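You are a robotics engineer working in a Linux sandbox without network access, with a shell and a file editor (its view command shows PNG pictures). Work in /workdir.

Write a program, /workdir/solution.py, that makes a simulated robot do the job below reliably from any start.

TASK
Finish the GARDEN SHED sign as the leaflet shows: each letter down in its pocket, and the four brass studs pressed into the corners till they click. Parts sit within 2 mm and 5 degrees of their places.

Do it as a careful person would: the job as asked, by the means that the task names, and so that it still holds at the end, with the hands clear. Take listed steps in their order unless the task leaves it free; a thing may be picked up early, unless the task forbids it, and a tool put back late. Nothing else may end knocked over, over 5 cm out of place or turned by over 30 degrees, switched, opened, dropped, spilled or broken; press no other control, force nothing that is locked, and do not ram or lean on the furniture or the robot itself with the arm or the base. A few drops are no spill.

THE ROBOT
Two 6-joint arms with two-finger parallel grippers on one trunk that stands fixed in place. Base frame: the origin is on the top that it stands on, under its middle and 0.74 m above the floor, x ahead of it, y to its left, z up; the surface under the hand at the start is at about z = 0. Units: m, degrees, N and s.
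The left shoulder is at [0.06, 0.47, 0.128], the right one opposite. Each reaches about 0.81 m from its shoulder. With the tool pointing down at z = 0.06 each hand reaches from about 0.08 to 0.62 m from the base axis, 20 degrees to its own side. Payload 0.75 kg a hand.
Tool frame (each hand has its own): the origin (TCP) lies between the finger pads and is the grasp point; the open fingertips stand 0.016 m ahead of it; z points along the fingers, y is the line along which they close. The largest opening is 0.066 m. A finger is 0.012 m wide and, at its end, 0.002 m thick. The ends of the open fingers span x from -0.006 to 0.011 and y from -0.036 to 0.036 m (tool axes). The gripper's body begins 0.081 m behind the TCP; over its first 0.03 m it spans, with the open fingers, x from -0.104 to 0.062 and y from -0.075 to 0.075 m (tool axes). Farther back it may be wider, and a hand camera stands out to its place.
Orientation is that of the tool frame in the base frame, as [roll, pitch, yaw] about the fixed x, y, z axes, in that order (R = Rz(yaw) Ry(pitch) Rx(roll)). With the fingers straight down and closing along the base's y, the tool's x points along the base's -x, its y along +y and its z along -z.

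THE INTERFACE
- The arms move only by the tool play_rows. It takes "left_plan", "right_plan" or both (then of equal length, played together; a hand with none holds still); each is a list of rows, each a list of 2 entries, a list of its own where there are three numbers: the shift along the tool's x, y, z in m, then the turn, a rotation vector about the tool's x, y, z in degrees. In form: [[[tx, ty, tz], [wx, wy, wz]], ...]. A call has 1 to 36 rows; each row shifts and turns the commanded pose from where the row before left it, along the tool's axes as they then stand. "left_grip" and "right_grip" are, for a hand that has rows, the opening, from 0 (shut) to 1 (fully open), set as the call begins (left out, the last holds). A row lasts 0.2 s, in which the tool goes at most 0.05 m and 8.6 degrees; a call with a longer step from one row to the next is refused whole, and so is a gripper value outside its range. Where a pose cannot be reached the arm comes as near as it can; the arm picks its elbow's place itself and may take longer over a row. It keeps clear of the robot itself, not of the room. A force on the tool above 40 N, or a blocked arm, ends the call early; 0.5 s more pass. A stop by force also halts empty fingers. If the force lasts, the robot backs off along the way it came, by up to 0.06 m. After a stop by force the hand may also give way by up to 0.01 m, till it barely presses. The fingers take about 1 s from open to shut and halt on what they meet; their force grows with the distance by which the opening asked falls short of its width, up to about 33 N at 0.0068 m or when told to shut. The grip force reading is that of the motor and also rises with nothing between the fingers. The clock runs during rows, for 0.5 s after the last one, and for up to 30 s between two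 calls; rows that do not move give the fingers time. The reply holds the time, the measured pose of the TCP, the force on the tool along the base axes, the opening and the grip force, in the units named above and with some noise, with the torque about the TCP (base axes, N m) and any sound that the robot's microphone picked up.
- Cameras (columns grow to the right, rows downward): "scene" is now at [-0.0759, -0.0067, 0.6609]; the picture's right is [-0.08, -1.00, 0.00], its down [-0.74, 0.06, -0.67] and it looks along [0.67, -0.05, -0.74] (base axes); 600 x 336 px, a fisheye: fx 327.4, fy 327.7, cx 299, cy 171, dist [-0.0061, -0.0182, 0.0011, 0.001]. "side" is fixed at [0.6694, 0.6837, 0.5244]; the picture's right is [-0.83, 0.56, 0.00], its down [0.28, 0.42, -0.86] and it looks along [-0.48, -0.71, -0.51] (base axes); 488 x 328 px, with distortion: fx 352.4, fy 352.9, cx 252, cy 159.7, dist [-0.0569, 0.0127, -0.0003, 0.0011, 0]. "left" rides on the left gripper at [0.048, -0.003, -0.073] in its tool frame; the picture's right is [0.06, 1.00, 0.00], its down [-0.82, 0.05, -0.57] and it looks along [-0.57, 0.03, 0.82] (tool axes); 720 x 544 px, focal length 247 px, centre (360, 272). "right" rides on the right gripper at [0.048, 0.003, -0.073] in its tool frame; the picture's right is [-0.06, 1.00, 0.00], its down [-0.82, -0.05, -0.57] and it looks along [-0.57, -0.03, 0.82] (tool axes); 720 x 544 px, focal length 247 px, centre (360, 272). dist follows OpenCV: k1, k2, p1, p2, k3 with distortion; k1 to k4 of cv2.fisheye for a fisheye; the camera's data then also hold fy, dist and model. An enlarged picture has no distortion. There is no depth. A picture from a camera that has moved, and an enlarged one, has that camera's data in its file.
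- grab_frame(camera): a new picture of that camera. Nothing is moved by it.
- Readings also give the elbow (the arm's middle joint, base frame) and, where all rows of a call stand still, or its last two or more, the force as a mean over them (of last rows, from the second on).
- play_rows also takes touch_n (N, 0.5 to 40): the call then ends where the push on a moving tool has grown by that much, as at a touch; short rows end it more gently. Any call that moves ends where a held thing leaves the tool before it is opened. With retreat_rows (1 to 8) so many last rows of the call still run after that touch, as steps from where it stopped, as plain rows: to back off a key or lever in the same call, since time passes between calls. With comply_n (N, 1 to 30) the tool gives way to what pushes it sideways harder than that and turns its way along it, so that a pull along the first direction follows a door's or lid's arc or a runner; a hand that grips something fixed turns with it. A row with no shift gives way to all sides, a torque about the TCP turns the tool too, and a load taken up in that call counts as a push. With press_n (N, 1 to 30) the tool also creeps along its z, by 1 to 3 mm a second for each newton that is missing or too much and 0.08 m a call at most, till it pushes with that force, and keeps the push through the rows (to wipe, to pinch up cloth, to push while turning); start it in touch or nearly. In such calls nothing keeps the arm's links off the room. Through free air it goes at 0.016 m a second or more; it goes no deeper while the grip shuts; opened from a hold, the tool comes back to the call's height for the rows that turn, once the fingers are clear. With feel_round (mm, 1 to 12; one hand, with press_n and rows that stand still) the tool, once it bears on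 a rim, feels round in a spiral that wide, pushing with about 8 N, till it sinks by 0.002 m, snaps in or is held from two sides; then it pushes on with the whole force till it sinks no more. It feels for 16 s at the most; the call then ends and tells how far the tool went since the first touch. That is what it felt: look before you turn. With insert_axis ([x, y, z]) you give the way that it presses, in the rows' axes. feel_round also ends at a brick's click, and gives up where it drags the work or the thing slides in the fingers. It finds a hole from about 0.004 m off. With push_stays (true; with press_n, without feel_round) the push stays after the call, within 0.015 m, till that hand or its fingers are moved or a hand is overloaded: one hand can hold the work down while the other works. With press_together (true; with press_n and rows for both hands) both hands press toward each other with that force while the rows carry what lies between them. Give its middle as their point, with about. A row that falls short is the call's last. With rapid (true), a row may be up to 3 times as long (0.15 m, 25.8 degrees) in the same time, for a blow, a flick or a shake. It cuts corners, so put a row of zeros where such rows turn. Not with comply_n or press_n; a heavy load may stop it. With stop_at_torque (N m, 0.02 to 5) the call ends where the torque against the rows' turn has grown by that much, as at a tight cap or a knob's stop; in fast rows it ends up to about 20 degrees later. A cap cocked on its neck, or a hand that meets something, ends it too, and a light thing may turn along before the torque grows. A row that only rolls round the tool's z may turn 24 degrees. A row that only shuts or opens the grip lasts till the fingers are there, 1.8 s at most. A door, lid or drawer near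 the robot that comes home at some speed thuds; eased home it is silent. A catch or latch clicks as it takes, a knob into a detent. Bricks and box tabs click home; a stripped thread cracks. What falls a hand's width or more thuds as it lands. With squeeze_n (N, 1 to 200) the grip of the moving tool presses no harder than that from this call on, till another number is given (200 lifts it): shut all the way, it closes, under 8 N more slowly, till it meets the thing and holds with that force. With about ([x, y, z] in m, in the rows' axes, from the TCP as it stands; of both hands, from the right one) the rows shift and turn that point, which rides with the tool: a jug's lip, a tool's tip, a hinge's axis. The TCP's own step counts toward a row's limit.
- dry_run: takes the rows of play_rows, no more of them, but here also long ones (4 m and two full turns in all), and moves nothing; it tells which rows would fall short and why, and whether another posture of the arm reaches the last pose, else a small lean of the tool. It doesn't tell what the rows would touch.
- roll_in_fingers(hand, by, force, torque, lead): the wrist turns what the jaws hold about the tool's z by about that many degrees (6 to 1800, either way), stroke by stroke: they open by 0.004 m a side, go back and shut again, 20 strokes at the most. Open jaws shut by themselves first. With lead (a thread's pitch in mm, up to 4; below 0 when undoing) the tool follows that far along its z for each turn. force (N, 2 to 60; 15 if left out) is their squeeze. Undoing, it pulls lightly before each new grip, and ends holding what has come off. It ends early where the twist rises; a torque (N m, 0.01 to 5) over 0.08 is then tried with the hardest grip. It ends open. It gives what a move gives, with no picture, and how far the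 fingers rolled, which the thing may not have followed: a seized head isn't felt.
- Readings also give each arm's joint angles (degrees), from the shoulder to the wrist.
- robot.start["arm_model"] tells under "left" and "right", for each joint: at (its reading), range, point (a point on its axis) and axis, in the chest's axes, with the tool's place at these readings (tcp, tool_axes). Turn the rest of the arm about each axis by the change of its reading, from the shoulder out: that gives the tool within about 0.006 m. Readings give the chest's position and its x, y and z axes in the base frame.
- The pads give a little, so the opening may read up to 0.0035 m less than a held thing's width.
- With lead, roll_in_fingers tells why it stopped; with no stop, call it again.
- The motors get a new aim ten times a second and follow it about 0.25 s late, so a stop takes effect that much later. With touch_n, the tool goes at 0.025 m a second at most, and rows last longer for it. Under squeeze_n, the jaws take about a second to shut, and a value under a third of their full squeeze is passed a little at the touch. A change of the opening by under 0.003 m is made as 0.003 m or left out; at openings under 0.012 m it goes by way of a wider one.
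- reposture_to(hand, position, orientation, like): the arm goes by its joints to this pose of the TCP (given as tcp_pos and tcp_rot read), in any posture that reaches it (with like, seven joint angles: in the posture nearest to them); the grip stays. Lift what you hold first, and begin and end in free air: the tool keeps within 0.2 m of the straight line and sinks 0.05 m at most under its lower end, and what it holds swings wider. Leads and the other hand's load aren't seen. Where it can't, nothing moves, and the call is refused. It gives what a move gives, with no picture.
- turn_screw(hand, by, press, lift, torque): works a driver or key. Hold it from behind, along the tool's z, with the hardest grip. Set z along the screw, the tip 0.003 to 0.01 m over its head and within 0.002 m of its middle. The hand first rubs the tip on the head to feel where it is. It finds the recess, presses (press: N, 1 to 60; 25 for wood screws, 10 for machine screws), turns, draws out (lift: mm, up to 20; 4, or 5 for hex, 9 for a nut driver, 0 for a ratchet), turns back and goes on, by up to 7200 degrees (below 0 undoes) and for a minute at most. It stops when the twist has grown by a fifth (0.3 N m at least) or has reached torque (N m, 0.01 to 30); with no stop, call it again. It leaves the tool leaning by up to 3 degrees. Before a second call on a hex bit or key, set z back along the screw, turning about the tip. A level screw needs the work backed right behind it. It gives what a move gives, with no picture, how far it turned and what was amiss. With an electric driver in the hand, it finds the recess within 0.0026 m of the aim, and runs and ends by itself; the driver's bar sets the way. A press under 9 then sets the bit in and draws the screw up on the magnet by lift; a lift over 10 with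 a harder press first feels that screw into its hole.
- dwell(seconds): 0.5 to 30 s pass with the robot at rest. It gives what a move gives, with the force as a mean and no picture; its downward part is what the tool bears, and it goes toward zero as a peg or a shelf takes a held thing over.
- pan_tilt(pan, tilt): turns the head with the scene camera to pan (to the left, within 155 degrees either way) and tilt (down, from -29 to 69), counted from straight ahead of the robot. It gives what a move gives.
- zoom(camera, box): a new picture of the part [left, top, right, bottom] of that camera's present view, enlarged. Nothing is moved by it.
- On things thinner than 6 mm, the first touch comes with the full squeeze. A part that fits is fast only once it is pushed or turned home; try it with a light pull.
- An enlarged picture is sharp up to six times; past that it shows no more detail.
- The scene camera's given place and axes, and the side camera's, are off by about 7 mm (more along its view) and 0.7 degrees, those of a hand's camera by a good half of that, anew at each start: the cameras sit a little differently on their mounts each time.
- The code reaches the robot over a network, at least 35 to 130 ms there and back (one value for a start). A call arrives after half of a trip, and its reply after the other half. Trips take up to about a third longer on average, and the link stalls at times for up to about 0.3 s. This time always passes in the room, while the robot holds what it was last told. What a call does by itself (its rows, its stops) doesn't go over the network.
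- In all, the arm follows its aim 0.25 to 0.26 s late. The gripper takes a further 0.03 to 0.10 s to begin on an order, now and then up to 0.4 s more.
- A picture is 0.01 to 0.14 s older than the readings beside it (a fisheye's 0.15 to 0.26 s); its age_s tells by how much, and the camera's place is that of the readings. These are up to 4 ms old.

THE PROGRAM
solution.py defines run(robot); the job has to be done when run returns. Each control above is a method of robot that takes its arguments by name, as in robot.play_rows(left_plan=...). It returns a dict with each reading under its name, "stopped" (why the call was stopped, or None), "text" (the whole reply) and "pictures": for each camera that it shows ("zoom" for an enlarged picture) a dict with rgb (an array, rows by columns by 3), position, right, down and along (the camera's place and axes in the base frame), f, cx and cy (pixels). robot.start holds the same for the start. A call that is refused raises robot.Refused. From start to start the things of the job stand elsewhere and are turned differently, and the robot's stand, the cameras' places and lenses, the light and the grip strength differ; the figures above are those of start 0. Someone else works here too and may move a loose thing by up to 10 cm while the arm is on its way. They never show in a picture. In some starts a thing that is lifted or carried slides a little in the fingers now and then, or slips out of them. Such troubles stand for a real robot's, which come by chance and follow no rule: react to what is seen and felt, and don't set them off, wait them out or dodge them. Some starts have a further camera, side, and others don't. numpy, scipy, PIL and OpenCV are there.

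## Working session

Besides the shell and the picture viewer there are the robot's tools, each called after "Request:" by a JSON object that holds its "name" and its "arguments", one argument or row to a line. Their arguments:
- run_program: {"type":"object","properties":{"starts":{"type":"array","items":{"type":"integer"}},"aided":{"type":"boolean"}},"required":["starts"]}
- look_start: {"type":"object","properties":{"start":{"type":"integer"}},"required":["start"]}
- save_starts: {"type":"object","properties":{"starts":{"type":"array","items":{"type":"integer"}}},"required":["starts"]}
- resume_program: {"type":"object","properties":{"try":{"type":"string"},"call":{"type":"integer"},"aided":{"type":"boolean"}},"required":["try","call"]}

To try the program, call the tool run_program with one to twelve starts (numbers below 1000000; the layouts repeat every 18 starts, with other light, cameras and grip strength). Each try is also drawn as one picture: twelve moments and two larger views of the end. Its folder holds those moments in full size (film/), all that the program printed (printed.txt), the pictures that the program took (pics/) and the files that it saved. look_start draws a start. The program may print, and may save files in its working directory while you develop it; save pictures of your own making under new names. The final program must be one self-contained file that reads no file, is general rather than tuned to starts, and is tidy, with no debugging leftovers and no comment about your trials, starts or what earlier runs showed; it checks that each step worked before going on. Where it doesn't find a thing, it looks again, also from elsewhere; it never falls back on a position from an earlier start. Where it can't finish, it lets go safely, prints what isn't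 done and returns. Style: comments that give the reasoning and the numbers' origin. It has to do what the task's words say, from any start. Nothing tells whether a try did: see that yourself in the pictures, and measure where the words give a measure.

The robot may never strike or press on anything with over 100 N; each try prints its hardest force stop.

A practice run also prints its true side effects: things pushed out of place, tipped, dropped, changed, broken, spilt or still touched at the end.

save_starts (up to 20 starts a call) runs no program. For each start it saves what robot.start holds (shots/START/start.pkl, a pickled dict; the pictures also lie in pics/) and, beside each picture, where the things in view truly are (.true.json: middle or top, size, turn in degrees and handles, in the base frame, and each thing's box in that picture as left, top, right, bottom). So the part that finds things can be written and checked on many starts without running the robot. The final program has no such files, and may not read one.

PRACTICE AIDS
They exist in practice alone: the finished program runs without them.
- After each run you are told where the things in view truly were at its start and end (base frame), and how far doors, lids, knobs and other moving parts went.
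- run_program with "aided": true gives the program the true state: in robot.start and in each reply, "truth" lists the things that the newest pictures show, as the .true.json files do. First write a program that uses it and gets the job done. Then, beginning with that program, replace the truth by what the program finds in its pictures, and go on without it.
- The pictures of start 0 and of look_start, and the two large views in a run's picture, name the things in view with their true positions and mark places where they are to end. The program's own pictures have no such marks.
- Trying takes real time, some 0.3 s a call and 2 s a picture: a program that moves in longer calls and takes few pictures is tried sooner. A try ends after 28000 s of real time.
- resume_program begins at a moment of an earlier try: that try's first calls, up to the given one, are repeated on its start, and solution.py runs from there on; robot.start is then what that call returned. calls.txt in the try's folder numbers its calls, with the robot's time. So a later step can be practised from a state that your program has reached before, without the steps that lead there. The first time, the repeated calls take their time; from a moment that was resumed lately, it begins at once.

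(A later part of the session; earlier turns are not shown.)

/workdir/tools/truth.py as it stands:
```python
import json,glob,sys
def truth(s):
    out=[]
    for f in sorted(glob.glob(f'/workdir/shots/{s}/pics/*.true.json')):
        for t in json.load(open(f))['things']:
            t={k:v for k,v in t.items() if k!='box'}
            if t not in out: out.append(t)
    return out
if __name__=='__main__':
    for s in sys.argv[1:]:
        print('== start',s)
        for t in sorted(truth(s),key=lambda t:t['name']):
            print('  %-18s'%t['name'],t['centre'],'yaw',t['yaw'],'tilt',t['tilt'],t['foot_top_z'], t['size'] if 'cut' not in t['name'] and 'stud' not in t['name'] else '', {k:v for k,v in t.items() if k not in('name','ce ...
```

```bash
cd /workdir; sed -i "s/t\['yaw'\]/t.get('yaw')/; s/t\['tilt'\]/t.get('tilt')/; s/t\['foot_top_z'\]/t.get('foot_top_z')/; s/t\['centre'\]/t.get('centre')/; s/ t\['size'\] if/ t.get('size') if/" tools/truth.py; python3 tools/truth.py 10 11 12 13 14 15 16 17
```

```text
== start 10
  blue t-shirt       [0.36, -0.607, 0.011] yaw None tilt None None None {'corners': [[0.218, -0.445, 0.01], [0.222, -0.764, 0.026], [0.497, -0.766, 0.007], [0.501, -0.443, 0.013]], 'top_z': 0.033, 'own_corners': [[0.314, -0.45, 0.009], [0.406, -0.45, 0.01], [0.46, -0.552, 0.01], [0.259, -0.552, 0.01]], 'lies_open': 0.29, 'neck': [0.36, -0.424, 0.002]}
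  brass corner stud  [0.557, 0.396, 0.009] yaw -92.0 tilt 90 [-0.003, 0.021]  
  brass corner stud  [0.463, 0.46, 0.009] yaw -2.0 tilt 90 [-0.001, 0.019]  
  brass corner stud  [0.48, -0.2, 0.02] yaw -90.0 tilt 0 [0.011, 0.029]  
  brass corner stud  [0.559, -0.181, 0.009] yaw 88.0 tilt 90 [-0.001, 0.019]  
  cut a letter       [0.365, 0.37, 0.026] yaw -102.0 tilt 0 [0.017, 0.035]  
  cut d letter       [0.384, -0.219, 0.026] yaw -14.0 tilt 0 [0.017, 0.035]  
  cut d letter       [0.366, 0.252, 0.026] yaw -66.0 tilt 0 [0.017, 0.035]  
  cut e letter       [0.447, 0.259, 0.026] yaw 74.0 tilt 0 [0.017, 0.035]  
  cut e letter       [0.294, -0.32, 0.026] yaw -38.0 tilt 0 [0.017, 0.035]  
  cut g letter       [0.47, -0.297, 0.026] yaw -2.0 tilt 0 [0.017, 0.035]  
  cut h letter       [0.37, -0.28, 0.026] yaw -79.0 tilt 0 [0.017, 0.035]  
  cut n letter       [0.263, 0.333, 0.026] yaw 83.0 tilt 0 [0.017, 0.035]  
  cut r letter       [0.298, 0.402, 0.026] yaw -91.0 tilt 0 [0.017, 0.035]  
  cut s letter       [0.293, -0.236, 0.026] yaw 99.0 tilt 0 [0.017, 0.035]  
  shed plaque        [0.317, 0.035, 0.014] yaw -98.0 tilt 0 [0.0, 0.027] [0.336, 0.188, 0.027] 
== start 11
  brass corner stud  [0.38, 0.126, 0.009] yaw -170.0 tilt 90 [-0.004, 0.022]  
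  brass corner stud  [0.541, 0.173, 0.009] yaw -115.0 tilt 180 [0.0, 0.019]  
  brass corner stud  [0.48, -0.3, 0.02] yaw -90.0 tilt 0 [0.011, 0.029]  
  brass corner stud  [0.421, -0.452, 0.009] yaw 36.0 tilt 180 [0.0, 0.019]  
  cut a letter       [0.277, 0.319, 0.022] yaw -129.0 tilt 33 [-0.001, 0.044]  
  cut d letter       [0.431, -0.263, 0.026] yaw 91.0 tilt 0 [0.017, 0.035]  
  cut d letter       [0.438, 0.288, 0.026] yaw -43.0 tilt 0 [0.017, 0.035]  
  cut e letter       [0.431, 0.163, 0.026] yaw -10.0 tilt 0 [0.017, 0.035]  
  cut e letter       [0.29, -0.38, 0.026] yaw -94.0 tilt 0 [0.017, 0.035]  
  cut g letter       [0.521, -0.365, 0.02] yaw -92.0 tilt 35 [-0.001, 0.041]  
  cut h letter       [0.39, -0.345, 0.026] yaw 19.0 tilt 0 [0.017, 0.035]  
  cut n letter       [0.267, 0.213, 0.026] yaw -176.0 tilt 0 [0.017, 0.035]  
  cut r letter       [0.368, 0.207, 0.026] yaw -167.0 tilt 0 [0.017, 0.035]  
  cut s letter       [0.295, -0.314, 0.026] yaw -43.0 tilt 0 [0.017, 0.035]  
  letter board       [0.38, 0.23, 0.009] yaw -90.0 tilt 0 [0.0, 0.017] [0.16, 0.26, 0.017] 
  shed plaque        [0.39, -0.055, 0.014] yaw -90.0 tilt 0 [0.0, 0.027] [0.336, 0.188, 0.027] 
== start 12
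  brass corner stud  [0.487, 0.358, 0.009] yaw -1.0 tilt 90 [-0.001, 0.019]  
  brass corner stud  [0.285, 0.14, 0.009] yaw 39.0 tilt 0 [0.0, 0.019]  
  brass corner stud  [0.48, -0.3, 0.02] yaw -90.0 tilt 0 [0.011, 0.029]  
  brass corner stud  [0.542, -0.406, 0.009] yaw -29.0 tilt 180 [0.0, 0.019]  
  cut a letter       [0.393, 0.307, 0.026] yaw -141.0 tilt 0 [0.017, 0.035]  
  cut d letter       [0.432, -0.34, 0.026] yaw -96.0 tilt 0 [0.017, 0.035]  
  cut d letter       [0.471, 0.259, 0.026] yaw 6.0 tilt 0 [0.017, 0.035]  
  cut e letter       [0.425, 0.185, 0.026] yaw 124.0 tilt 0 [0.017, 0.035]  
  cut e letter       [0.372, -0.31, 0.026] yaw 1.0 tilt 0 [0.017, 0.035]  
  cut g letter       [0.355, -0.236, 0.017] yaw 145.0 tilt 90 [0.0, 0.034]  
  cut h letter       [0.299, -0.406, 0.026] yaw -131.0 tilt 0 [0.017, 0.035]  
  cut n letter       [0.276, 0.197, 0.026] yaw -35.0 tilt 0 [0.017, 0.035]  
  cut r letter       [0.283, 0.299, 0.026] yaw 162.0 tilt 0 [0.017, 0.035]  
  cut s letter       [0.262, -0.28, 0.026] yaw 52.0 tilt 0 [0.017, 0.035]  
  letter board       [0.38, 0.23, 0.009] yaw -90.0 tilt 0 [0.0, 0.017] [0.16, 0.26, 0.017] 
  shed plaque        [0.336, -0.091, 0.014] yaw 173.0 tilt 0 [0.0, 0.027] [0.336, 0.188, 0.027] 
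== start 13
  brass corner stud  [0.48, 0.27, 0.02] yaw -90.0 tilt 0 [0.011, 0.029]  
  brass corner stud  [0.497, 0.101, 0.009] yaw 0.0 tilt 90 [-0.004, 0.022]  
  brass corner stud  [0.4, -0.251, 0.009] yaw -145.0 tilt 0 [0.0, 0.019]  
  brass corner stud  [0.519, -0.28, 0.009] yaw 48.0 tilt 0 [0.0, 0.019]  
  cut a letter       [0.357, 0.33, 0.017] yaw 66.0 tilt 90 [0.0, 0.034]  
  cut d letter       [0.432, -0.304, 0.026] yaw -124.0 tilt 0 [0.017, 0.035]  
  cut d letter       [0.447, 0.173, 0.026] yaw 11.0 tilt 0 [0.017, 0.035]  
  cut e letter       [0.37, 0.19, 0.026] yaw -76.0 tilt 0 [0.017, 0.035]  
  cut e letter       [0.368, -0.418, 0.026] yaw -115.0 tilt 0 [0.017, 0.035]  
  cut g letter       [0.28, -0.398, 0.026] yaw 129.0 tilt 0 [0.017, 0.035]  
  cut h letter       [0.264, -0.306, 0.026] yaw 7.0 tilt 0 [0.017, 0.035]  
  cut n letter       [0.301, 0.183, 0.026] yaw 30.0 tilt 0 [0.017, 0.035]  
  cut r letter       [0.474, 0.324, 0.018] yaw 78.0 tilt 44 [0.0, 0.036]  
  cut s letter       [0.521, -0.417, 0.018] yaw -44.0 tilt 47 [0.0, 0.037]  
  letter board       [0.38, 0.23, 0.009] yaw -90.0 tilt 0 [0.0, 0.017] [0.16, 0.26, 0.017] 
  shed plaque        [0.39, -0.055, 0.014] yaw -90.0 tilt 0 [0.0, 0.027] [0.336, 0.188, 0.027] 
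== start 14
  brass corner stud  [0.549, 0.232, 0.009] yaw 17.0 tilt 180 [0.0, 0.019]  
  brass corner stud  [0.485, 0.193, 0.02] yaw -90.0 tilt 0 [0.011, 0.029]  
  brass corner stud  [0.518, -0.251, 0.009] yaw -76.0 tilt 0 [0.0, 0.019]  
  brass corner stud  [0.405, -0.25, 0.009] yaw -121.0 tilt 0 [0.0, 0.019]  
  cut a letter       [0.407, 0.227, 0.026] yaw 103.0 tilt 0 [0.017, 0.035]  
  cut d letter       [0.443, -0.304, 0.026] yaw -16.0 tilt 0 [0.017, 0.035]  
  cut d letter       [0.458, 0.288, 0.026] yaw -109.0 tilt 0 [0.017, 0.035]  
  cut e letter       [0.369, 0.157, 0.026] yaw -89.0 tilt 0 [0.017, 0.035]  
  cut e letter       [0.29, -0.38, 0.026] yaw -94.0 tilt 0 [0.017, 0.035]  
  cut g letter       [0.341, -0.274, 0.026] yaw -59.0 tilt 0 [0.017, 0.035]  
  cut h letter       [0.382, -0.415, 0.026] yaw -130.0 tilt 0 [0.017, 0.035]  
  cut n letter       [0.269, 0.169, 0.026] yaw -43.0 tilt 0 [0.017, 0.035]  
  cut r letter       [0.295, 0.312, 0.026] yaw 65.0 tilt 0 [0.017, 0.035]  
  cut s letter       [0.273, -0.251, 0.022] yaw 39.0 tilt 36 [-0.002, 0.046]  
  letter board       [0.385, 0.234, 0.009] yaw -90.0 tilt 0 [0.0, 0.017] [0.16, 0.26, 0.017] 
  shed plaque        [0.357, -0.094, 0.014] yaw 171.0 tilt 0 [0.0, 0.027] [0.336, 0.188, 0.027] 
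== start 15
  brass corner stud  [0.441, 0.421, 0.008] yaw -131.0 tilt 48 [-0.007, 0.024]  
  brass corner stud  [0.542, 0.323, 0.009] yaw 165.0 tilt 180 [0.0, 0.019]  
  brass corner stud  [0.48, -0.2, 0.02] yaw -90.0 tilt 0 [0.011, 0.029]  
  brass corner stud  [0.48, -0.352, 0.009] yaw 43.0 tilt 180 [0.0, 0.019]  
  cut a letter       [0.319, 0.367, 0.026] yaw -87.0 tilt 0 [0.017, 0.035]  
  cut d letter       [0.432, -0.24, 0.026] yaw -96.0 tilt 0 [0.017, 0.035]  
  cut d letter       [0.446, 0.296, 0.026] yaw -20.0 tilt 0 [0.017, 0.035]  
  cut e letter       [0.388, 0.364, 0.026] yaw 146.0 tilt 0 [0.017, 0.035]  
  cut e letter       [0.296, -0.314, 0.026] yaw 67.0 tilt 0 [0.017, 0.035]  
  cut g letter       [0.365, -0.2, 0.026] yaw -82.0 tilt 0 [0.017, 0.035]  
  cut h letter       [0.418, -0.31, 0.026] yaw -158.0 tilt 0 [0.017, 0.035]  
  cut n letter       [0.276, 0.254, 0.026] yaw -77.0 tilt 0 [0.017, 0.035]  
  cut r letter       [0.226, 0.332, 0.017] yaw -104.0 tilt 90 [0.0, 0.034]  
  cut s letter       [0.509, -0.148, 0.018] yaw 88.0 tilt 46 [0.0, 0.036]  
  letter board       [0.38, 0.33, 0.009] yaw -90.0 tilt 0 [0.0, 0.017] [0.16, 0.26, 0.017] 
  shed plaque        [0.309, 0.037, 0.014] yaw -25.0 tilt 0 [0.0, 0.027] [0.336, 0.188, 0.027] 
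== start 16
  brass corner stud  [0.542, 0.239, 0.009] yaw 16.0 tilt 180 [0.0, 0.019]  
  brass corner stud  [0.478, 0.102, 0.009] yaw -172.0 tilt 90 [-0.004, 0.022]  
  brass corner stud  [0.345, -0.476, 0.008] yaw -29.0 tilt 48 [-0.007, 0.024]  
  brass corner stud  [0.543, -0.425, 0.009] yaw -69.0 tilt 180 [0.0, 0.019]  
  cut a letter       [0.333, 0.322, 0.018] yaw 84.0 tilt 48 [0.0, 0.037]  
  cut d letter       [0.434, -0.339, 0.026] yaw -96.0 tilt 0 [0.017, 0.035]  
  cut d letter       [0.444, 0.27, 0.026] yaw 26.0 tilt 0 [0.017, 0.035]  
  cut e letter       [0.367, 0.245, 0.026] yaw -5.0 tilt 0 [0.017, 0.035]  
  cut e letter       [0.272, -0.351, 0.026] yaw 128.0 tilt 0 [0.017, 0.035]  
  cut g letter       [0.355, -0.236, 0.017] yaw -168.0 tilt 90 [0.0, 0.034]  
  cut h letter       [0.47, -0.28, 0.026] yaw 101.0 tilt 0 [0.017, 0.035]  
  cut n letter       [0.367, 0.18, 0.026] yaw 106.0 tilt 0 [0.017, 0.035]  
  cut r letter       [0.227, 0.25, 0.017] yaw -43.0 tilt 90 [0.0, 0.034]  
  cut s letter       [0.268, -0.279, 0.026] yaw 56.0 tilt 0 [0.017, 0.035]  
  letter board       [0.38, 0.23, 0.009] yaw -90.0 tilt 0 [0.0, 0.017] [0.16, 0.26, 0.017] 
  shed plaque        [0.315, -0.083, 0.014] yaw 175.0 tilt 0 [0.0, 0.027] [0.336, 0.188, 0.027] 
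== start 17
  brass corner stud  [0.513, 0.141, 0.009] yaw 29.0 tilt 0 [0.0, 0.019]  
  brass corner stud  [0.57, 0.285, 0.008] yaw 146.0 tilt 48 [-0.005, 0.022]  
  brass corner stud  [0.451, -0.226, 0.009] yaw -116.0 tilt 180 [0.0, 0.019]  
  brass corner stud  [0.48, -0.38, 0.02] yaw -90.0 tilt 0 [0.011, 0.029]  
  cut a letter       [0.31, 0.264, 0.026] yaw -46.0 tilt 0 [0.017, 0.035]  
  cut d letter       [0.52, -0.261, 0.019] yaw 101.0 tilt 30 [-0.002, 0.041]  
  cut d letter       [0.432, 0.255, 0.026] yaw 33.0 tilt 0 [0.017, 0.035]  
  cut e letter       [0.384, 0.167, 0.026] yaw 58.0 tilt 0 [0.017, 0.035]  
  cut e letter       [0.285, -0.393, 0.026] yaw -6.0 tilt 0 [0.017, 0.035]  
  cut g letter       [0.379, -0.345, 0.026] yaw -71.0 tilt 0 [0.017, 0.035]  
  cut h letter       [0.434, -0.411, 0.026] yaw -12.0 tilt 0 [0.017, 0.035]  
  cut n letter       [0.266, 0.197, 0.026] yaw 108.0 tilt 0 [0.017, 0.035]  
  cut r letter       [0.223, 0.309, 0.017] yaw -98.0 tilt 90 [0.0, 0.034]  
  cut s letter       [0.238, -0.298, 0.018] yaw -67.0 tilt 27 [0.0, 0.037]  
  letter board       [0.38, 0.23, 0.009] yaw -90.0 tilt 0 [0.0, 0.017] [0.16, 0.26, 0.017] 
  shed plaque        [0.325, -0.09, 0.014] yaw -178.0 tilt 0 [0.0, 0.027] [0.336, 0.188, 0.027] 
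```

View /workdir/v/scenes0.png

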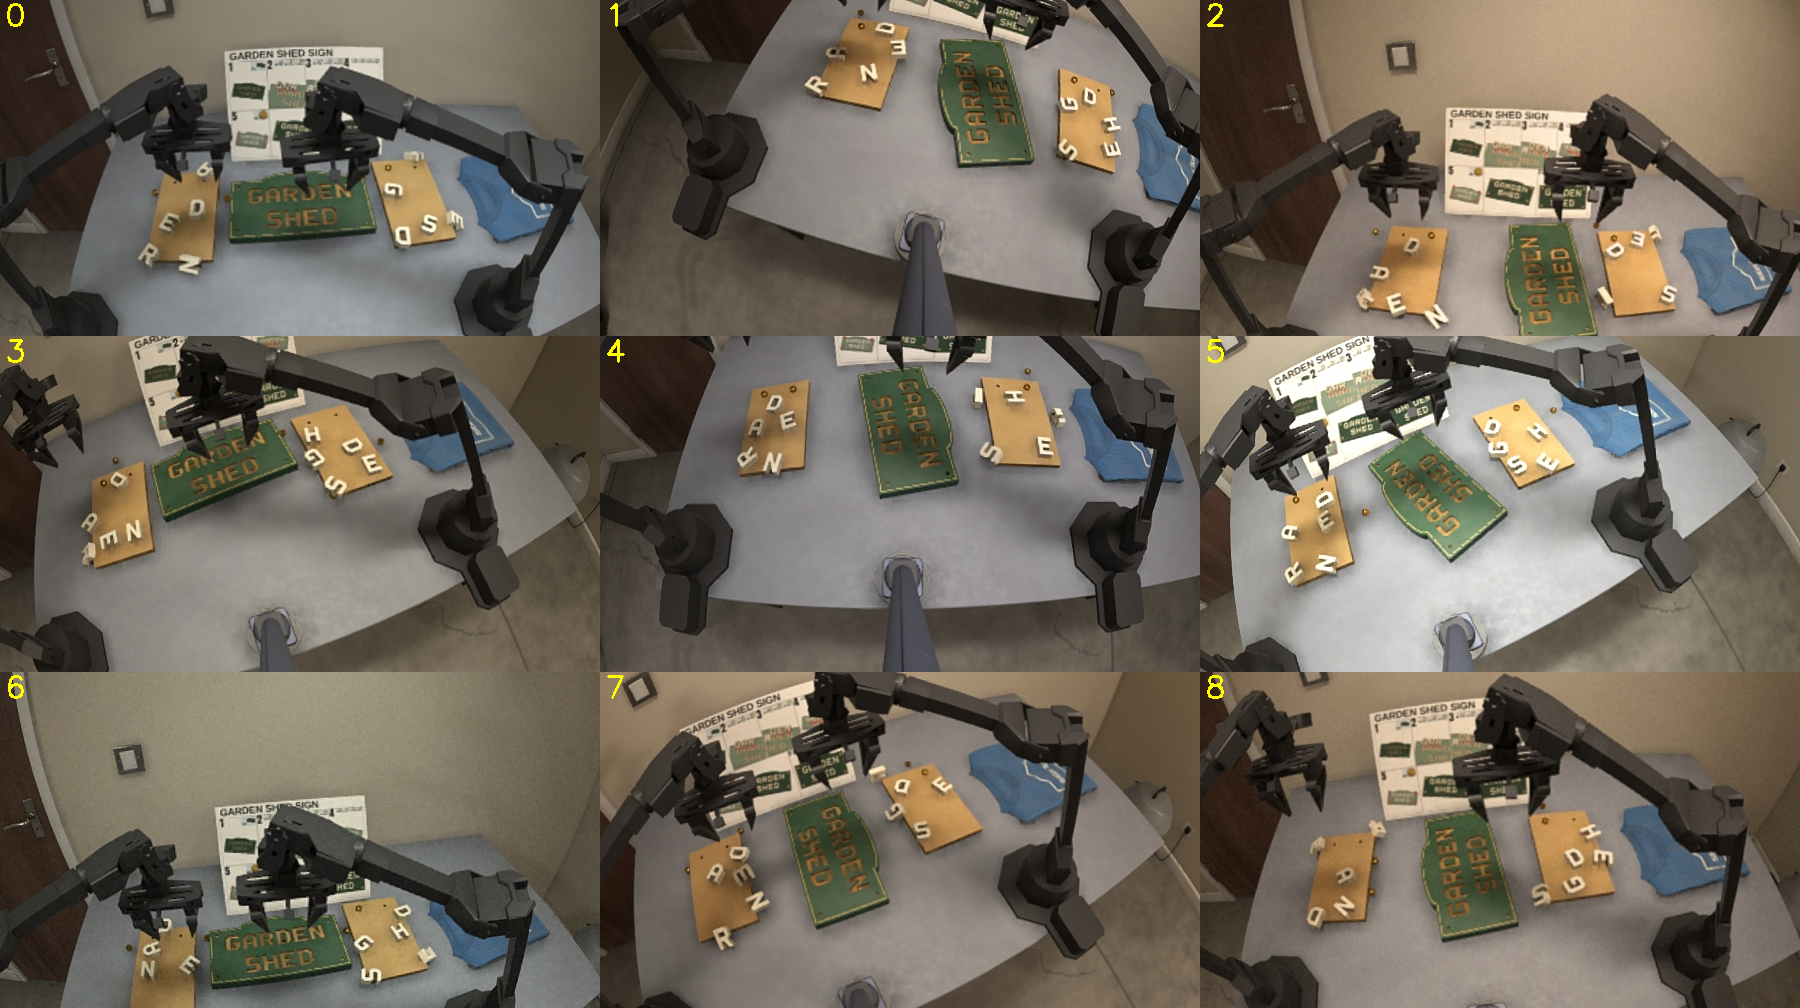

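View /workdir/v/scenes1.png

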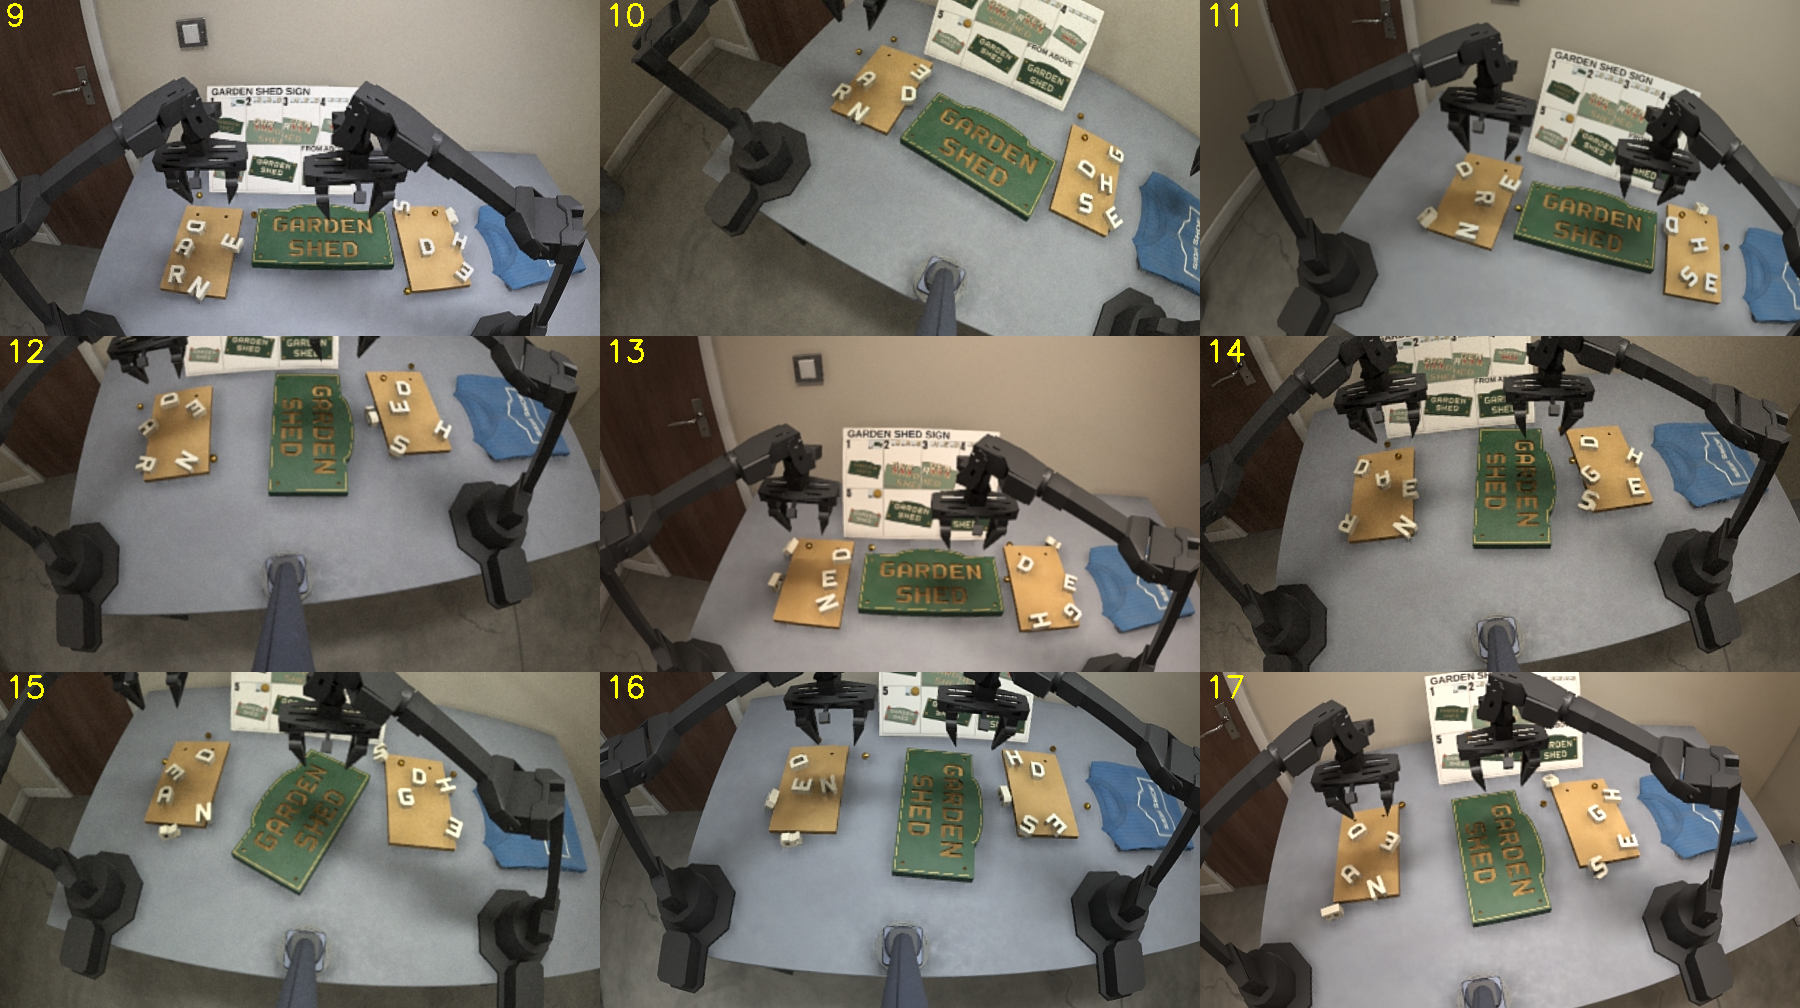

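```bash
cd /workdir; cat > solution.py <<'E'
import numpy as np, cv2, pickle
from scipy.spatial.transform import Rotation as Rot
def pose(r,h):
    return np.array(r[h+'_tcp_pos']), Rot.from_euler('xyz',r[h+'_tcp_rot'],degrees=True).as_matrix()
def rows(p0,R0,p1,R1,step=0.03,ang=8):
    rv=Rot.from_matrix(R0.T@R1).as_rotvec()
    n=int(max(1,np.ceil(np.linalg.norm(p1-p0)/step),np.ceil(np.degrees(np.linalg.norm(rv))/ang)))
    out=[];R=R0
    for i in range(n):
        out.append([list(map(float,R.T@(p1-p0)/n)),list(map(float,np.degrees(rv/n)))])
        R=R@Rot.from_rotvec(rv/n).as_matrix()
    return out
def run(robot):
    r=robot.start
    print([m for m in dir(robot) if not m.startswith('_')])
    r=robot.pan_tilt(pan=0,tilt=40)
    print(r['text'], list(r['pictures']))
    D=np.diag([-1.,1,-1])
    for h,y in (('left',0.3),('right',-0.35)):
        p,R=pose(r,h)
        r=robot.play_rows(**{h+'_plan':rows(p,R,np.array([0.3,y,0.2]),D)})
        print(r['text'], list(r['pictures']))
    r=robot.grab_frame(camera='scene')
    print(r['text'], list(r['pictures']))
    for box in ([210,70,400,220],[210,80,305,160],[300,80,395,160],[210,130,305,210],[300,130,395,210]):
        r=robot.zoom(camera='scene',box=box)
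        print(r['text'], {k:(v if k!='rgb' else v.shape) for k,v in r['pictures']['zoom'].items()})
    r=robot.dwell(seconds=0.5)
    p,R=pose(r,'right')
    r=robot.play_rows(right_plan=rows(p,R,np.array([0.42,0.0,0.2]),D))
    print(r['text'], list(r['pictures']))
    for box in ([160,320,560,544],[160,320,360,544],[360,320,560,544]):
        r=robot.zoom(camera='right',box=box)
        print(r['text'], {k:(v if k!='rgb' else v.shape) for k,v in r['pictures']['zoom'].items()})
    r=robot.dwell(seconds=0.5)
    p,R=pose(r,'right')
    r=robot.play_rows(right_plan=rows(p,R,np.array([0.42,-0.055,0.1]),D))
    print(r['text'], list(r['pictures']))
    r=robot.zoom(camera='right',box=[160,0,560,300])
    r=robot.dwell(seconds=0.5)
    p,R=pose(r,'right')
    r=robot.play_rows(right_plan=rows(p,R,np.array([0.48,-0.27,0.08]),D))
    print(r['text'], list(r['pictures']))
    r=robot.zoom(camera='right',box=[260,100,460,300])
E
```

```text
(no output)
```

Request:
{"name": "run_program", "arguments": {
  "starts": [0],
  "aided": true
}}

```text
start 0: the program ran to its end; ended at 17 s after 20 calls; force stops 0; side effects: none; picture: runs/002_start0/film.png
truly, at the start (base frame, m): shed plaque middle [0.39, -0.055, 0.014], turned -90.0 degrees; cut g letter middle [0.398, -0.289, 0.026], turned 163.0 degrees; cut a letter middle [0.503, 0.186, 0.026], turned 51.0 degrees; cut r letter middle [0.258, 0.298, 0.026], turned -117.0 degrees; cut d letter middle [0.265, -0.276, 0.026], turned 81.0 degrees; cut e letter middle [0.344, 0.26, 0.026], turned -112.0 degrees; cut n letter middle [0.24, 0.2, 0.018], turned 166.0 degrees; cut s letter middle [0.288, -0.352, 0.026], turned -121.0 degrees; cut h letter middle [0.518, -0.387, 0.023], turned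 116.0 degrees; cut e letter middle [0.294, -0.431, 0.019], turned 164.0 degrees; cut d letter middle [0.382, 0.193, 0.026], turned -92.0 degrees; brass corner stud middle [0.455, 0.326, 0.009], turned -179.0 degrees; brass corner stud middle [0.425, 0.126, 0.009], turned 171.0 degrees; brass corner stud middle [0.48, -0.3, 0.02], turned -90.0 degrees; brass corner stud middle [0.471, -0.229, 0.009], turned 28.0 degrees; letter board middle [0.38, 0.23, 0.009], turned -90.0 degrees
truly, at the end (base frame, m): shed plaque middle [0.39, -0.055, 0.014], turned -90.0 degrees; cut g letter middle [0.398, -0.289, 0.026], turned 163.0 degrees; cut a letter middle [0.503, 0.186, 0.026], turned 51.0 degrees; cut r letter middle [0.258, 0.298, 0.026], turned -117.0 degrees; cut d letter middle [0.265, -0.276, 0.026], turned 81.0 degrees; cut e letter middle [0.344, 0.26, 0.026], turned -112.0 degrees; cut n letter middle [0.24, 0.2, 0.018], turned 166.0 degrees; cut s letter middle [0.288, -0.352, 0.026], turned -121.0 degrees; cut h letter middle [0.518, -0.387, 0.023], turned 116.0 degrees; cut e letter middle [0.294, -0.431, 0.019], turned 164.0 degrees; cut d letter middle [0.382, 0.193, 0.026], turned -92.0 degrees; brass corner stud middle [0.455, 0.326, 0.009], turned -179.0 degrees; brass corner stud middle [0.425, 0.126, 0.009], turned 171.0 degrees; brass corner stud middle [0.48, -0.3, 0.02], turned -90.0 degrees; brass corner stud middle [0.471, -0.229, 0.009], turned 28.0 degrees; spelling board middle [0.38, -0.34, 0.009], turned -90.0 degrees
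, 1.0]]
head pan, tilt: [0.0, 39.9] []
1.80 times; it has an f, cx and cy of its own {'position': array([ 0.3541, -0.0513,  0.2761]), 'right': array([0.0562, 0.9984, 0.0045]), 'down': array([ 0.8134, -0.0485,  0.5798]), 'along': array([ 0.579 , -0.0289, -0.8148]), 'f': 445.2, 'cx': 360.0, 'cy': 54.4, 'age_s': 0.04, 'rgb': (544, 720, 3)}
2.43 times; it has an f, cx and cy of its own {'position': array([ 0.3542, -0.0513,  0.2764]), 'right': array([0.0563, 0.9984, 0.0056]), 'down': array([ 0.8128, -0.0491,  0.5805]), 'along': array([ 0.5798, -0.0282, -0.8143]), 'f': 600.6, 'cx': 602.9, 'cy': -116.6, 'age_s': 0.017, 'rgb': (544, 720, 3)}
2.43 times; it has an f, cx and cy of its own {'position': array([ 0.3543, -0.0511,  0.2762]), 'right': array([0.0563, 0.9984, 0.0054]), 'down': array([ 0.8129, -0.049 ,  0.5804]), 'along': array([ 0.5797, -0.0284, -0.8143]), 'f': 600.6, 'cx': 117.1, 'cy': -116.6, 'age_s': 0.017, 'rgb': (544, 720, 3)}
time_s: 13.1
left_tcp_pos: [0.3014, 0.2975, 0.1983]
left_tcp_rot: [179.8, -0.6, -179.8]
left_force: [3.4, -2.9, 2.3]
left_torque: [0.12, 0.1, 0.0]
left_opening: 0.066
left_gripper_force: 0.1
left_joint angles: [35.4, -11.0, 0.0, 107.9, 0.2, 83.8, 35.6]
left_elbow: [0.061, 0.469, 0.4341]
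right_tcp_pos: [0.4177, -0.0556, 0.0837]
right_tcp_rot: [-178.8, -0.8, -180.0]
right_force: [6.9, 8.6, 1.1]
right_torque: [-0.12, 0.03, -0.02]
right_opening: 0.066
right_gripper_force: 0.0
right_joint angles: [49.3, 44.6, 0.0, 48.5, -0.2, 88.4, 49.2]
right_elbow: [0.2251, -0.278, 0.3]
right joints allow a turn about the tool's z of: [120.0, -220.0]
chest position: [-0.0002, 0.0002, 0.1279]
chest axes: [[1.0, 0.0, 0.0], [0.0, 1.0, 0.0], [0.0, 0.0, 1.0]]
head pan, tilt: [0.0, 39.9] []
time_s: 16.5
left_tcp_pos: [0.3014, 0.2975, 0.1983]
left_tcp_rot: [179.8, -0.6, -179.8]
left_force: [4.7, -4.5, 2.3]
left_torque: [0.09, 0.09, 0.02]
left_opening: 0.066
left_gripper_force: 0.1
left_joint angles: [35.4, -11.0, 0.0, 107.9, 0.2, 83.8, 35.6]
left_elbow: [0.061, 0.469, 0.4341]
right_tcp_pos: [0.4795, -0.2679, 0.0802]
right_tcp_rot: [179.2, -0.7, -180.0]
right_force: [7.6, 3.4, 0.0]
right_torque: [-0.09, 0.15, 0.03]
right_opening: 0.066
right_gripper_force: 0.1
right_joint angles: [25.3, 25.2, 0.0, 83.1, 1.1, 72.0, 24.9]
right_elbow: [0.2239, -0.3919, 0.3738]
right joints allow a turn about the tool's z of: [150.0, -200.0]
chest position: [-0.0002, 0.0002, 0.1279]
chest axes: [[1.0, 0.0, 0.0], [0.0, 1.0, 0.0], [0.0, 0.0, 1.0]]
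head pan, tilt: [0.0, 39.9] []
```

```bash
cd /workdir; ls -R runs/002_start0; cat runs/002_start0/calls.txt; head -c 5000 runs/002_start0/printed.txt
```

```text
runs/002_start0:
calls.txt
film
film.png
pics
printed.txt
solution.py

runs/002_start0/film:
00_0s.png
01_0s.png
02_5s.png
03_5s.png
04_6s.png
05_6s.png
06_11s.png
07_11s.png
08_17s.png
09_17s.png
10_17s.png
11_17s.png

runs/002_start0/pics:
000_left.json
000_left.png
000_right.json
000_right.png
000_scene.json
000_scene.png
000_side.json
000_side.png
005_scene.json
005_scene.png
006_zoom.json
006_zoom.png
007_zoom.json
007_zoom.png
008_zoom.json
008_zoom.png
009_zoom.json
009_zoom.png
010_zoom.json
010_zoom.png
013_zoom.json
013_zoom.png
014_zoom.json
014_zoom.png
016_zoom.json
016_zoom.png
019_zoom.json
019_zoom.png
023_zoom.json
023_zoom.png
1 1.2 s pan_tilt
2 3.0 s play_rows
3 5.4 s play_rows
4 5.5 s grab_frame
5 5.6 s zoom
6 5.7 s zoom
7 5.8 s zoom
8 6.0 s zoom
9 6.0 s zoom
10 7.2 s dwell
11 10.3 s play_rows
12 10.4 s zoom
13 10.5 s zoom
14 10.6 s zoom
15 11.7 s dwell
16 13.1 s play_rows
17 13.2 s zoom
18 14.3 s dwell
19 16.5 s play_rows
20 16.6 s zoom
['Refused', 'start']
time_s: 1.2
left_tcp_pos: [0.3234, 0.1454, 0.219]
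left_tcp_rot: [179.4, -0.5, 179.9]
left_force: [1.3, -1.9, 0.9]
left_torque: [0.12, 0.06, 0.0]
left_opening: 0.066
left_gripper_force: 0.1
left_joint angles: [51.0, 12.1, 0.0, 76.1, 0.0, 92.7, 50.8]
left_elbow: [0.1359, 0.3761, 0.4089]
right_tcp_pos: [0.2759, -0.0903, 0.2185]
right_tcp_rot: [-179.3, -0.4, -180.0]
right_force: [-1.9, -2.9, -2.8]
right_torque: [0.13, -0.12, 0.01]
right_opening: 0.066
right_gripper_force: 0.1
right_joint angles: [60.4, 16.1, 0.0, 70.3, 0.0, 94.4, 60.3]
right_elbow: [0.1289, -0.3481, 0.4]
chest position: [-0.0002, 0.0002, 0.1279]
chest axes: [[1.0, 0.0, 0.0], [0.0, 1.0, 0.0], [0.0, 0.0, 1.0]]
head pan, tilt: [0.0, 39.9] []
time_s: 3.0
left_tcp_pos: [0.3018, 0.2965, 0.1983]
left_tcp_rot: [179.7, -0.7, -179.9]
left_force: [4.1, -2.4, 2.6]
left_torque: [0.12, 0.07, 0.0]
left_opening: 0.066
left_gripper_force: 0.1
left_joint angles: [35.6, -10.8, 0.0, 107.7, 0.2, 83.9, 35.7]
left_elbow: [0.0619, 0.4691, 0.4338]
right_tcp_pos: [0.2759, -0.0903, 0.2185]
right_tcp_rot: [-179.3, -0.4, -180.0]
right_force: [-1.4, -3.5, -1.8]
right_torque: [0.14, -0.07, -0.01]
right_opening: 0.066
right_gripper_force: 0.1
right_joint angles: [60.4, 16.1, 0.0, 70.3, 0.0, 94.4, 60.3]
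right_elbow: [0.1289, -0.3481, 0.4]
left joints allow a turn about the tool's z of: [210.0, -140.0]
chest position: [-0.0002, 0.0002, 0.1279]
chest axes: [[1.0, 0.0, 0.0], [0.0, 1.0, 0.0], [0.0, 0.0, 1.0]]
head pan, tilt: [0.0, 39.9] []
time_s: 5.4
left_tcp_pos: [0.3014, 0.2975, 0.1983]
left_tcp_rot: [179.8, -0.6, -179.8]
left_force: [4.2, -3.1, 2.8]
left_torque: [0.12, 0.08, 0.02]
left_opening: 0.066
left_gripper_force: 0.1
left_joint angles: [35.4, -11.0, 0.0, 107.9, 0.2, 83.8, 35.6]
left_elbow: [0.061, 0.469, 0.4341]
right_tcp_pos: [0.3005, -0.3479, 0.1993]
right_tcp_rot: [-180.0, -0.9, 179.9]
right_force: [4.7, 2.3, 1.7]
right_torque: [-0.15, 0.12, -0.01]
right_opening: 0.066
right_gripper_force: 0.1
right_joint angles: [26.6, -16.0, 0.0, 112.5, 0.5, 84.4, 26.6]
right_elbow: [0.0371, -0.4812, 0.4329]
right joints allow a turn about the tool's z of: [150.0, -200.0]
chest position: [-0.0002, 0.0002, 0.1279]
chest axes: [[1.0, 0.0, 0.0], [0.0, 1.0, 0.0], [0.0, 0.0, 1.0]]
head pan, tilt: [0.0, 39.9] []
taken ['scene']
2.96 times; it has an f, cx and cy of its own {'position': array([-0.0687, -0.    ,  0.6732]), 'right': array([-6.e-04, -1.e+00,  0.e+00]), 'down': array([-6.418e-01,  4.000e-04, -7.669e-01]), 'along': array([ 7.669e-01, -5.000e-04, -6.418e-01]), 'f': 969.6, 'cx': 279.7, 'cy': 384.3, 'age_s': 0.187, 'rgb': (600, 600, 3)}
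6.00 times; it has an f, cx and cy of its own {'position': array([-0.0687, -0.    ,  0.6732]), 'right': array([-6.e-04, -1.e+00,  0.e+00]), 'down': array([-6.418e-01,  4.000e-04, -7.669e-01]), 'along': array([ 7.669e-01, -5.000e-04, -6.418e-01]), 'f': 1963.4, 'cx': 563.0, 'cy': 620.4, 'age_s': 0.194, 'rgb': (600, 600, 3)}
5.95 times; it has an f, cx and cy of its own {'position': array([-0.0687, -0.    ,  0.6732]), 'right': array([-6.e-04, -1.e+00,  0.e+00]), 'down': array([-6.418e-01,  4.000e-04, -7.669e-01]), 'along': array([ 7.669e-01, -4.000e-04, -6.418e-01]), 'f': 1949.1, 'cx': -6.3, 'cy': 619.4, 'age_s': 0.204, 'rgb': (600, 600, 3)}
6.13 times; it has an f, cx and cy of its own {'position': array([-0.0687, -0.    ,  0.6732]), 'right': array([-6.e-04, -1.e+00,  0.e+00]), 'down': array([-6.418e-01,  4.000e-04, -7.669e-01]), 'along': array([ 7.669e-01, -5.000e-04, -6.418e-01]), 'f': 2007.4, 'cx': 563.1, 'cy': 306.1, 'age_s': 0.18, 'rgb': (600, 600, 3)}
6.09 times; it has an f, cx and cy of its own {'position': array([-0.0687, -0.    ,  0.6732]), 'right': array([-6.e-04, -1.e+00,  0.e+00]), 'down': array([-6.418e-01,  4.000e-04, -7.669e-01]), 'along': array([ 7.669e-01, -5.000e-04, -6.418e-01]), 'f': 1995.5, 'cx': -6.4, 'cy': 306.1, 'age_s': 0.18, 'rgb': (600, 600, 3)}
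time_s: 10.3
left_tcp_pos: [0.3014, 0.2976, 0.1983]
left_tcp_rot: [179.8, -0.6, -179.8]
left_force: [4.8, -3.3, 1.4]
left_torque: [0.13, 0.09, 0.03]
left_opening: 0.066
left_gripper_force: 0.0
left_joint angles: [35.4, -11.0, 0.0, 107.9, 0.2, 83.8, 35.6]
left_elbow: [0.061, 0.469, 0.4341]
right_tcp_pos: [0.4019, -0.0526, 0.202]
right_tcp_rot: [180.0, 0.2, -179.9]
right_force: [-4.2, -5.8, -2.3]
right_torque: [0.19, -0.11, -0.02]
right_opening: 0.066
right_gripper_force: 0.1
right_joint angles: [50.7, 48.6, 0.0, 17.9, -0.1, 113.5, 50.5]
right_elbow: [0.2271, -0.2652, 0.2819]
right hand out of reach, approached as far as the arm can: row 12 (row 12: the arm is stretched; short by 0.027 m and 0.0 degrees)
right joints allow a turn about the tool's z of: [120.0, -220.0]
chest position: [-0.0002, 0.0002, 0.1279]
chest axes: [[1.0, 0.0, 0.0], [0.0, 1.0, 0.0], [0.0, 0.0, 1.0]]
head pan, tilt: [0.0, 39.9] []
1.80 times; it has an f, cx and cy of its own {'position': array([ 0.3541, -0.0513,  0.2761]), 'right': array([0.0562, 0.9984, 0.0045]), 'down': array([ 0.8134, -
```

View /workdir/runs/002_start0/film.png

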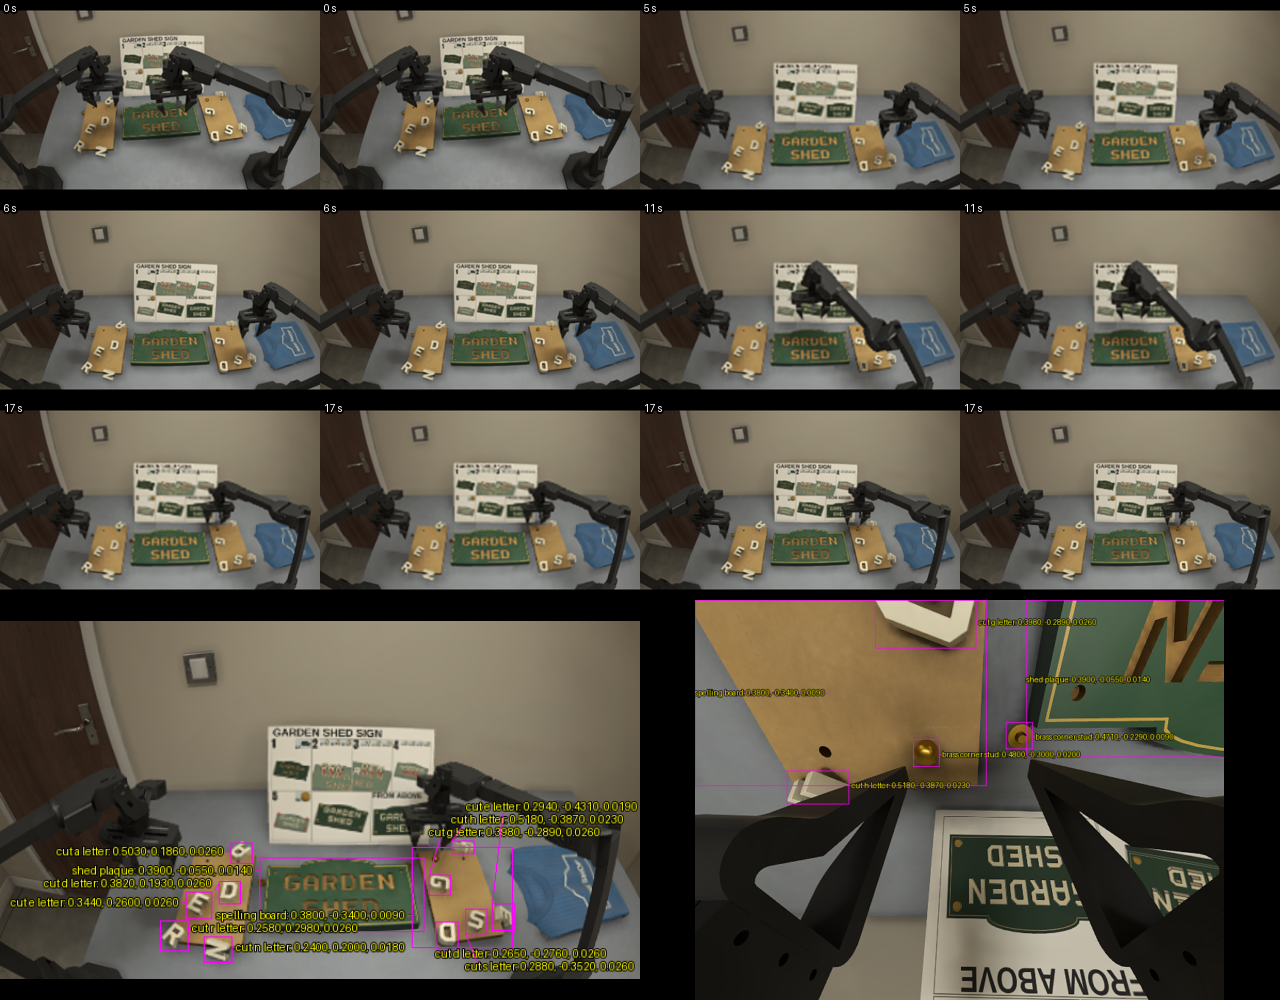

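```bash
cd /workdir; python3 -c "
import cv2,numpy as np
P='runs/002_start0/pics/'
a=[cv2.imread(P+f'{i:03d}_zoom.png') for i in (7,8,9,10)]
cv2.imwrite('v/a.png',np.vstack([np.hstack(a[:2]),np.hstack(a[2:])]))
a=[cv2.imread(P+f'{i:03d}_zoom.png') for i in (13,14,19,23)]
a[0]=a[0][::-1,::-1];a[1]=a[1][::-1,::-1]
cv2.imwrite('v/b.png',np.vstack([np.hstack(a[:2]),np.hstack(a[2:])]))
"
```

```text
(no output)
```

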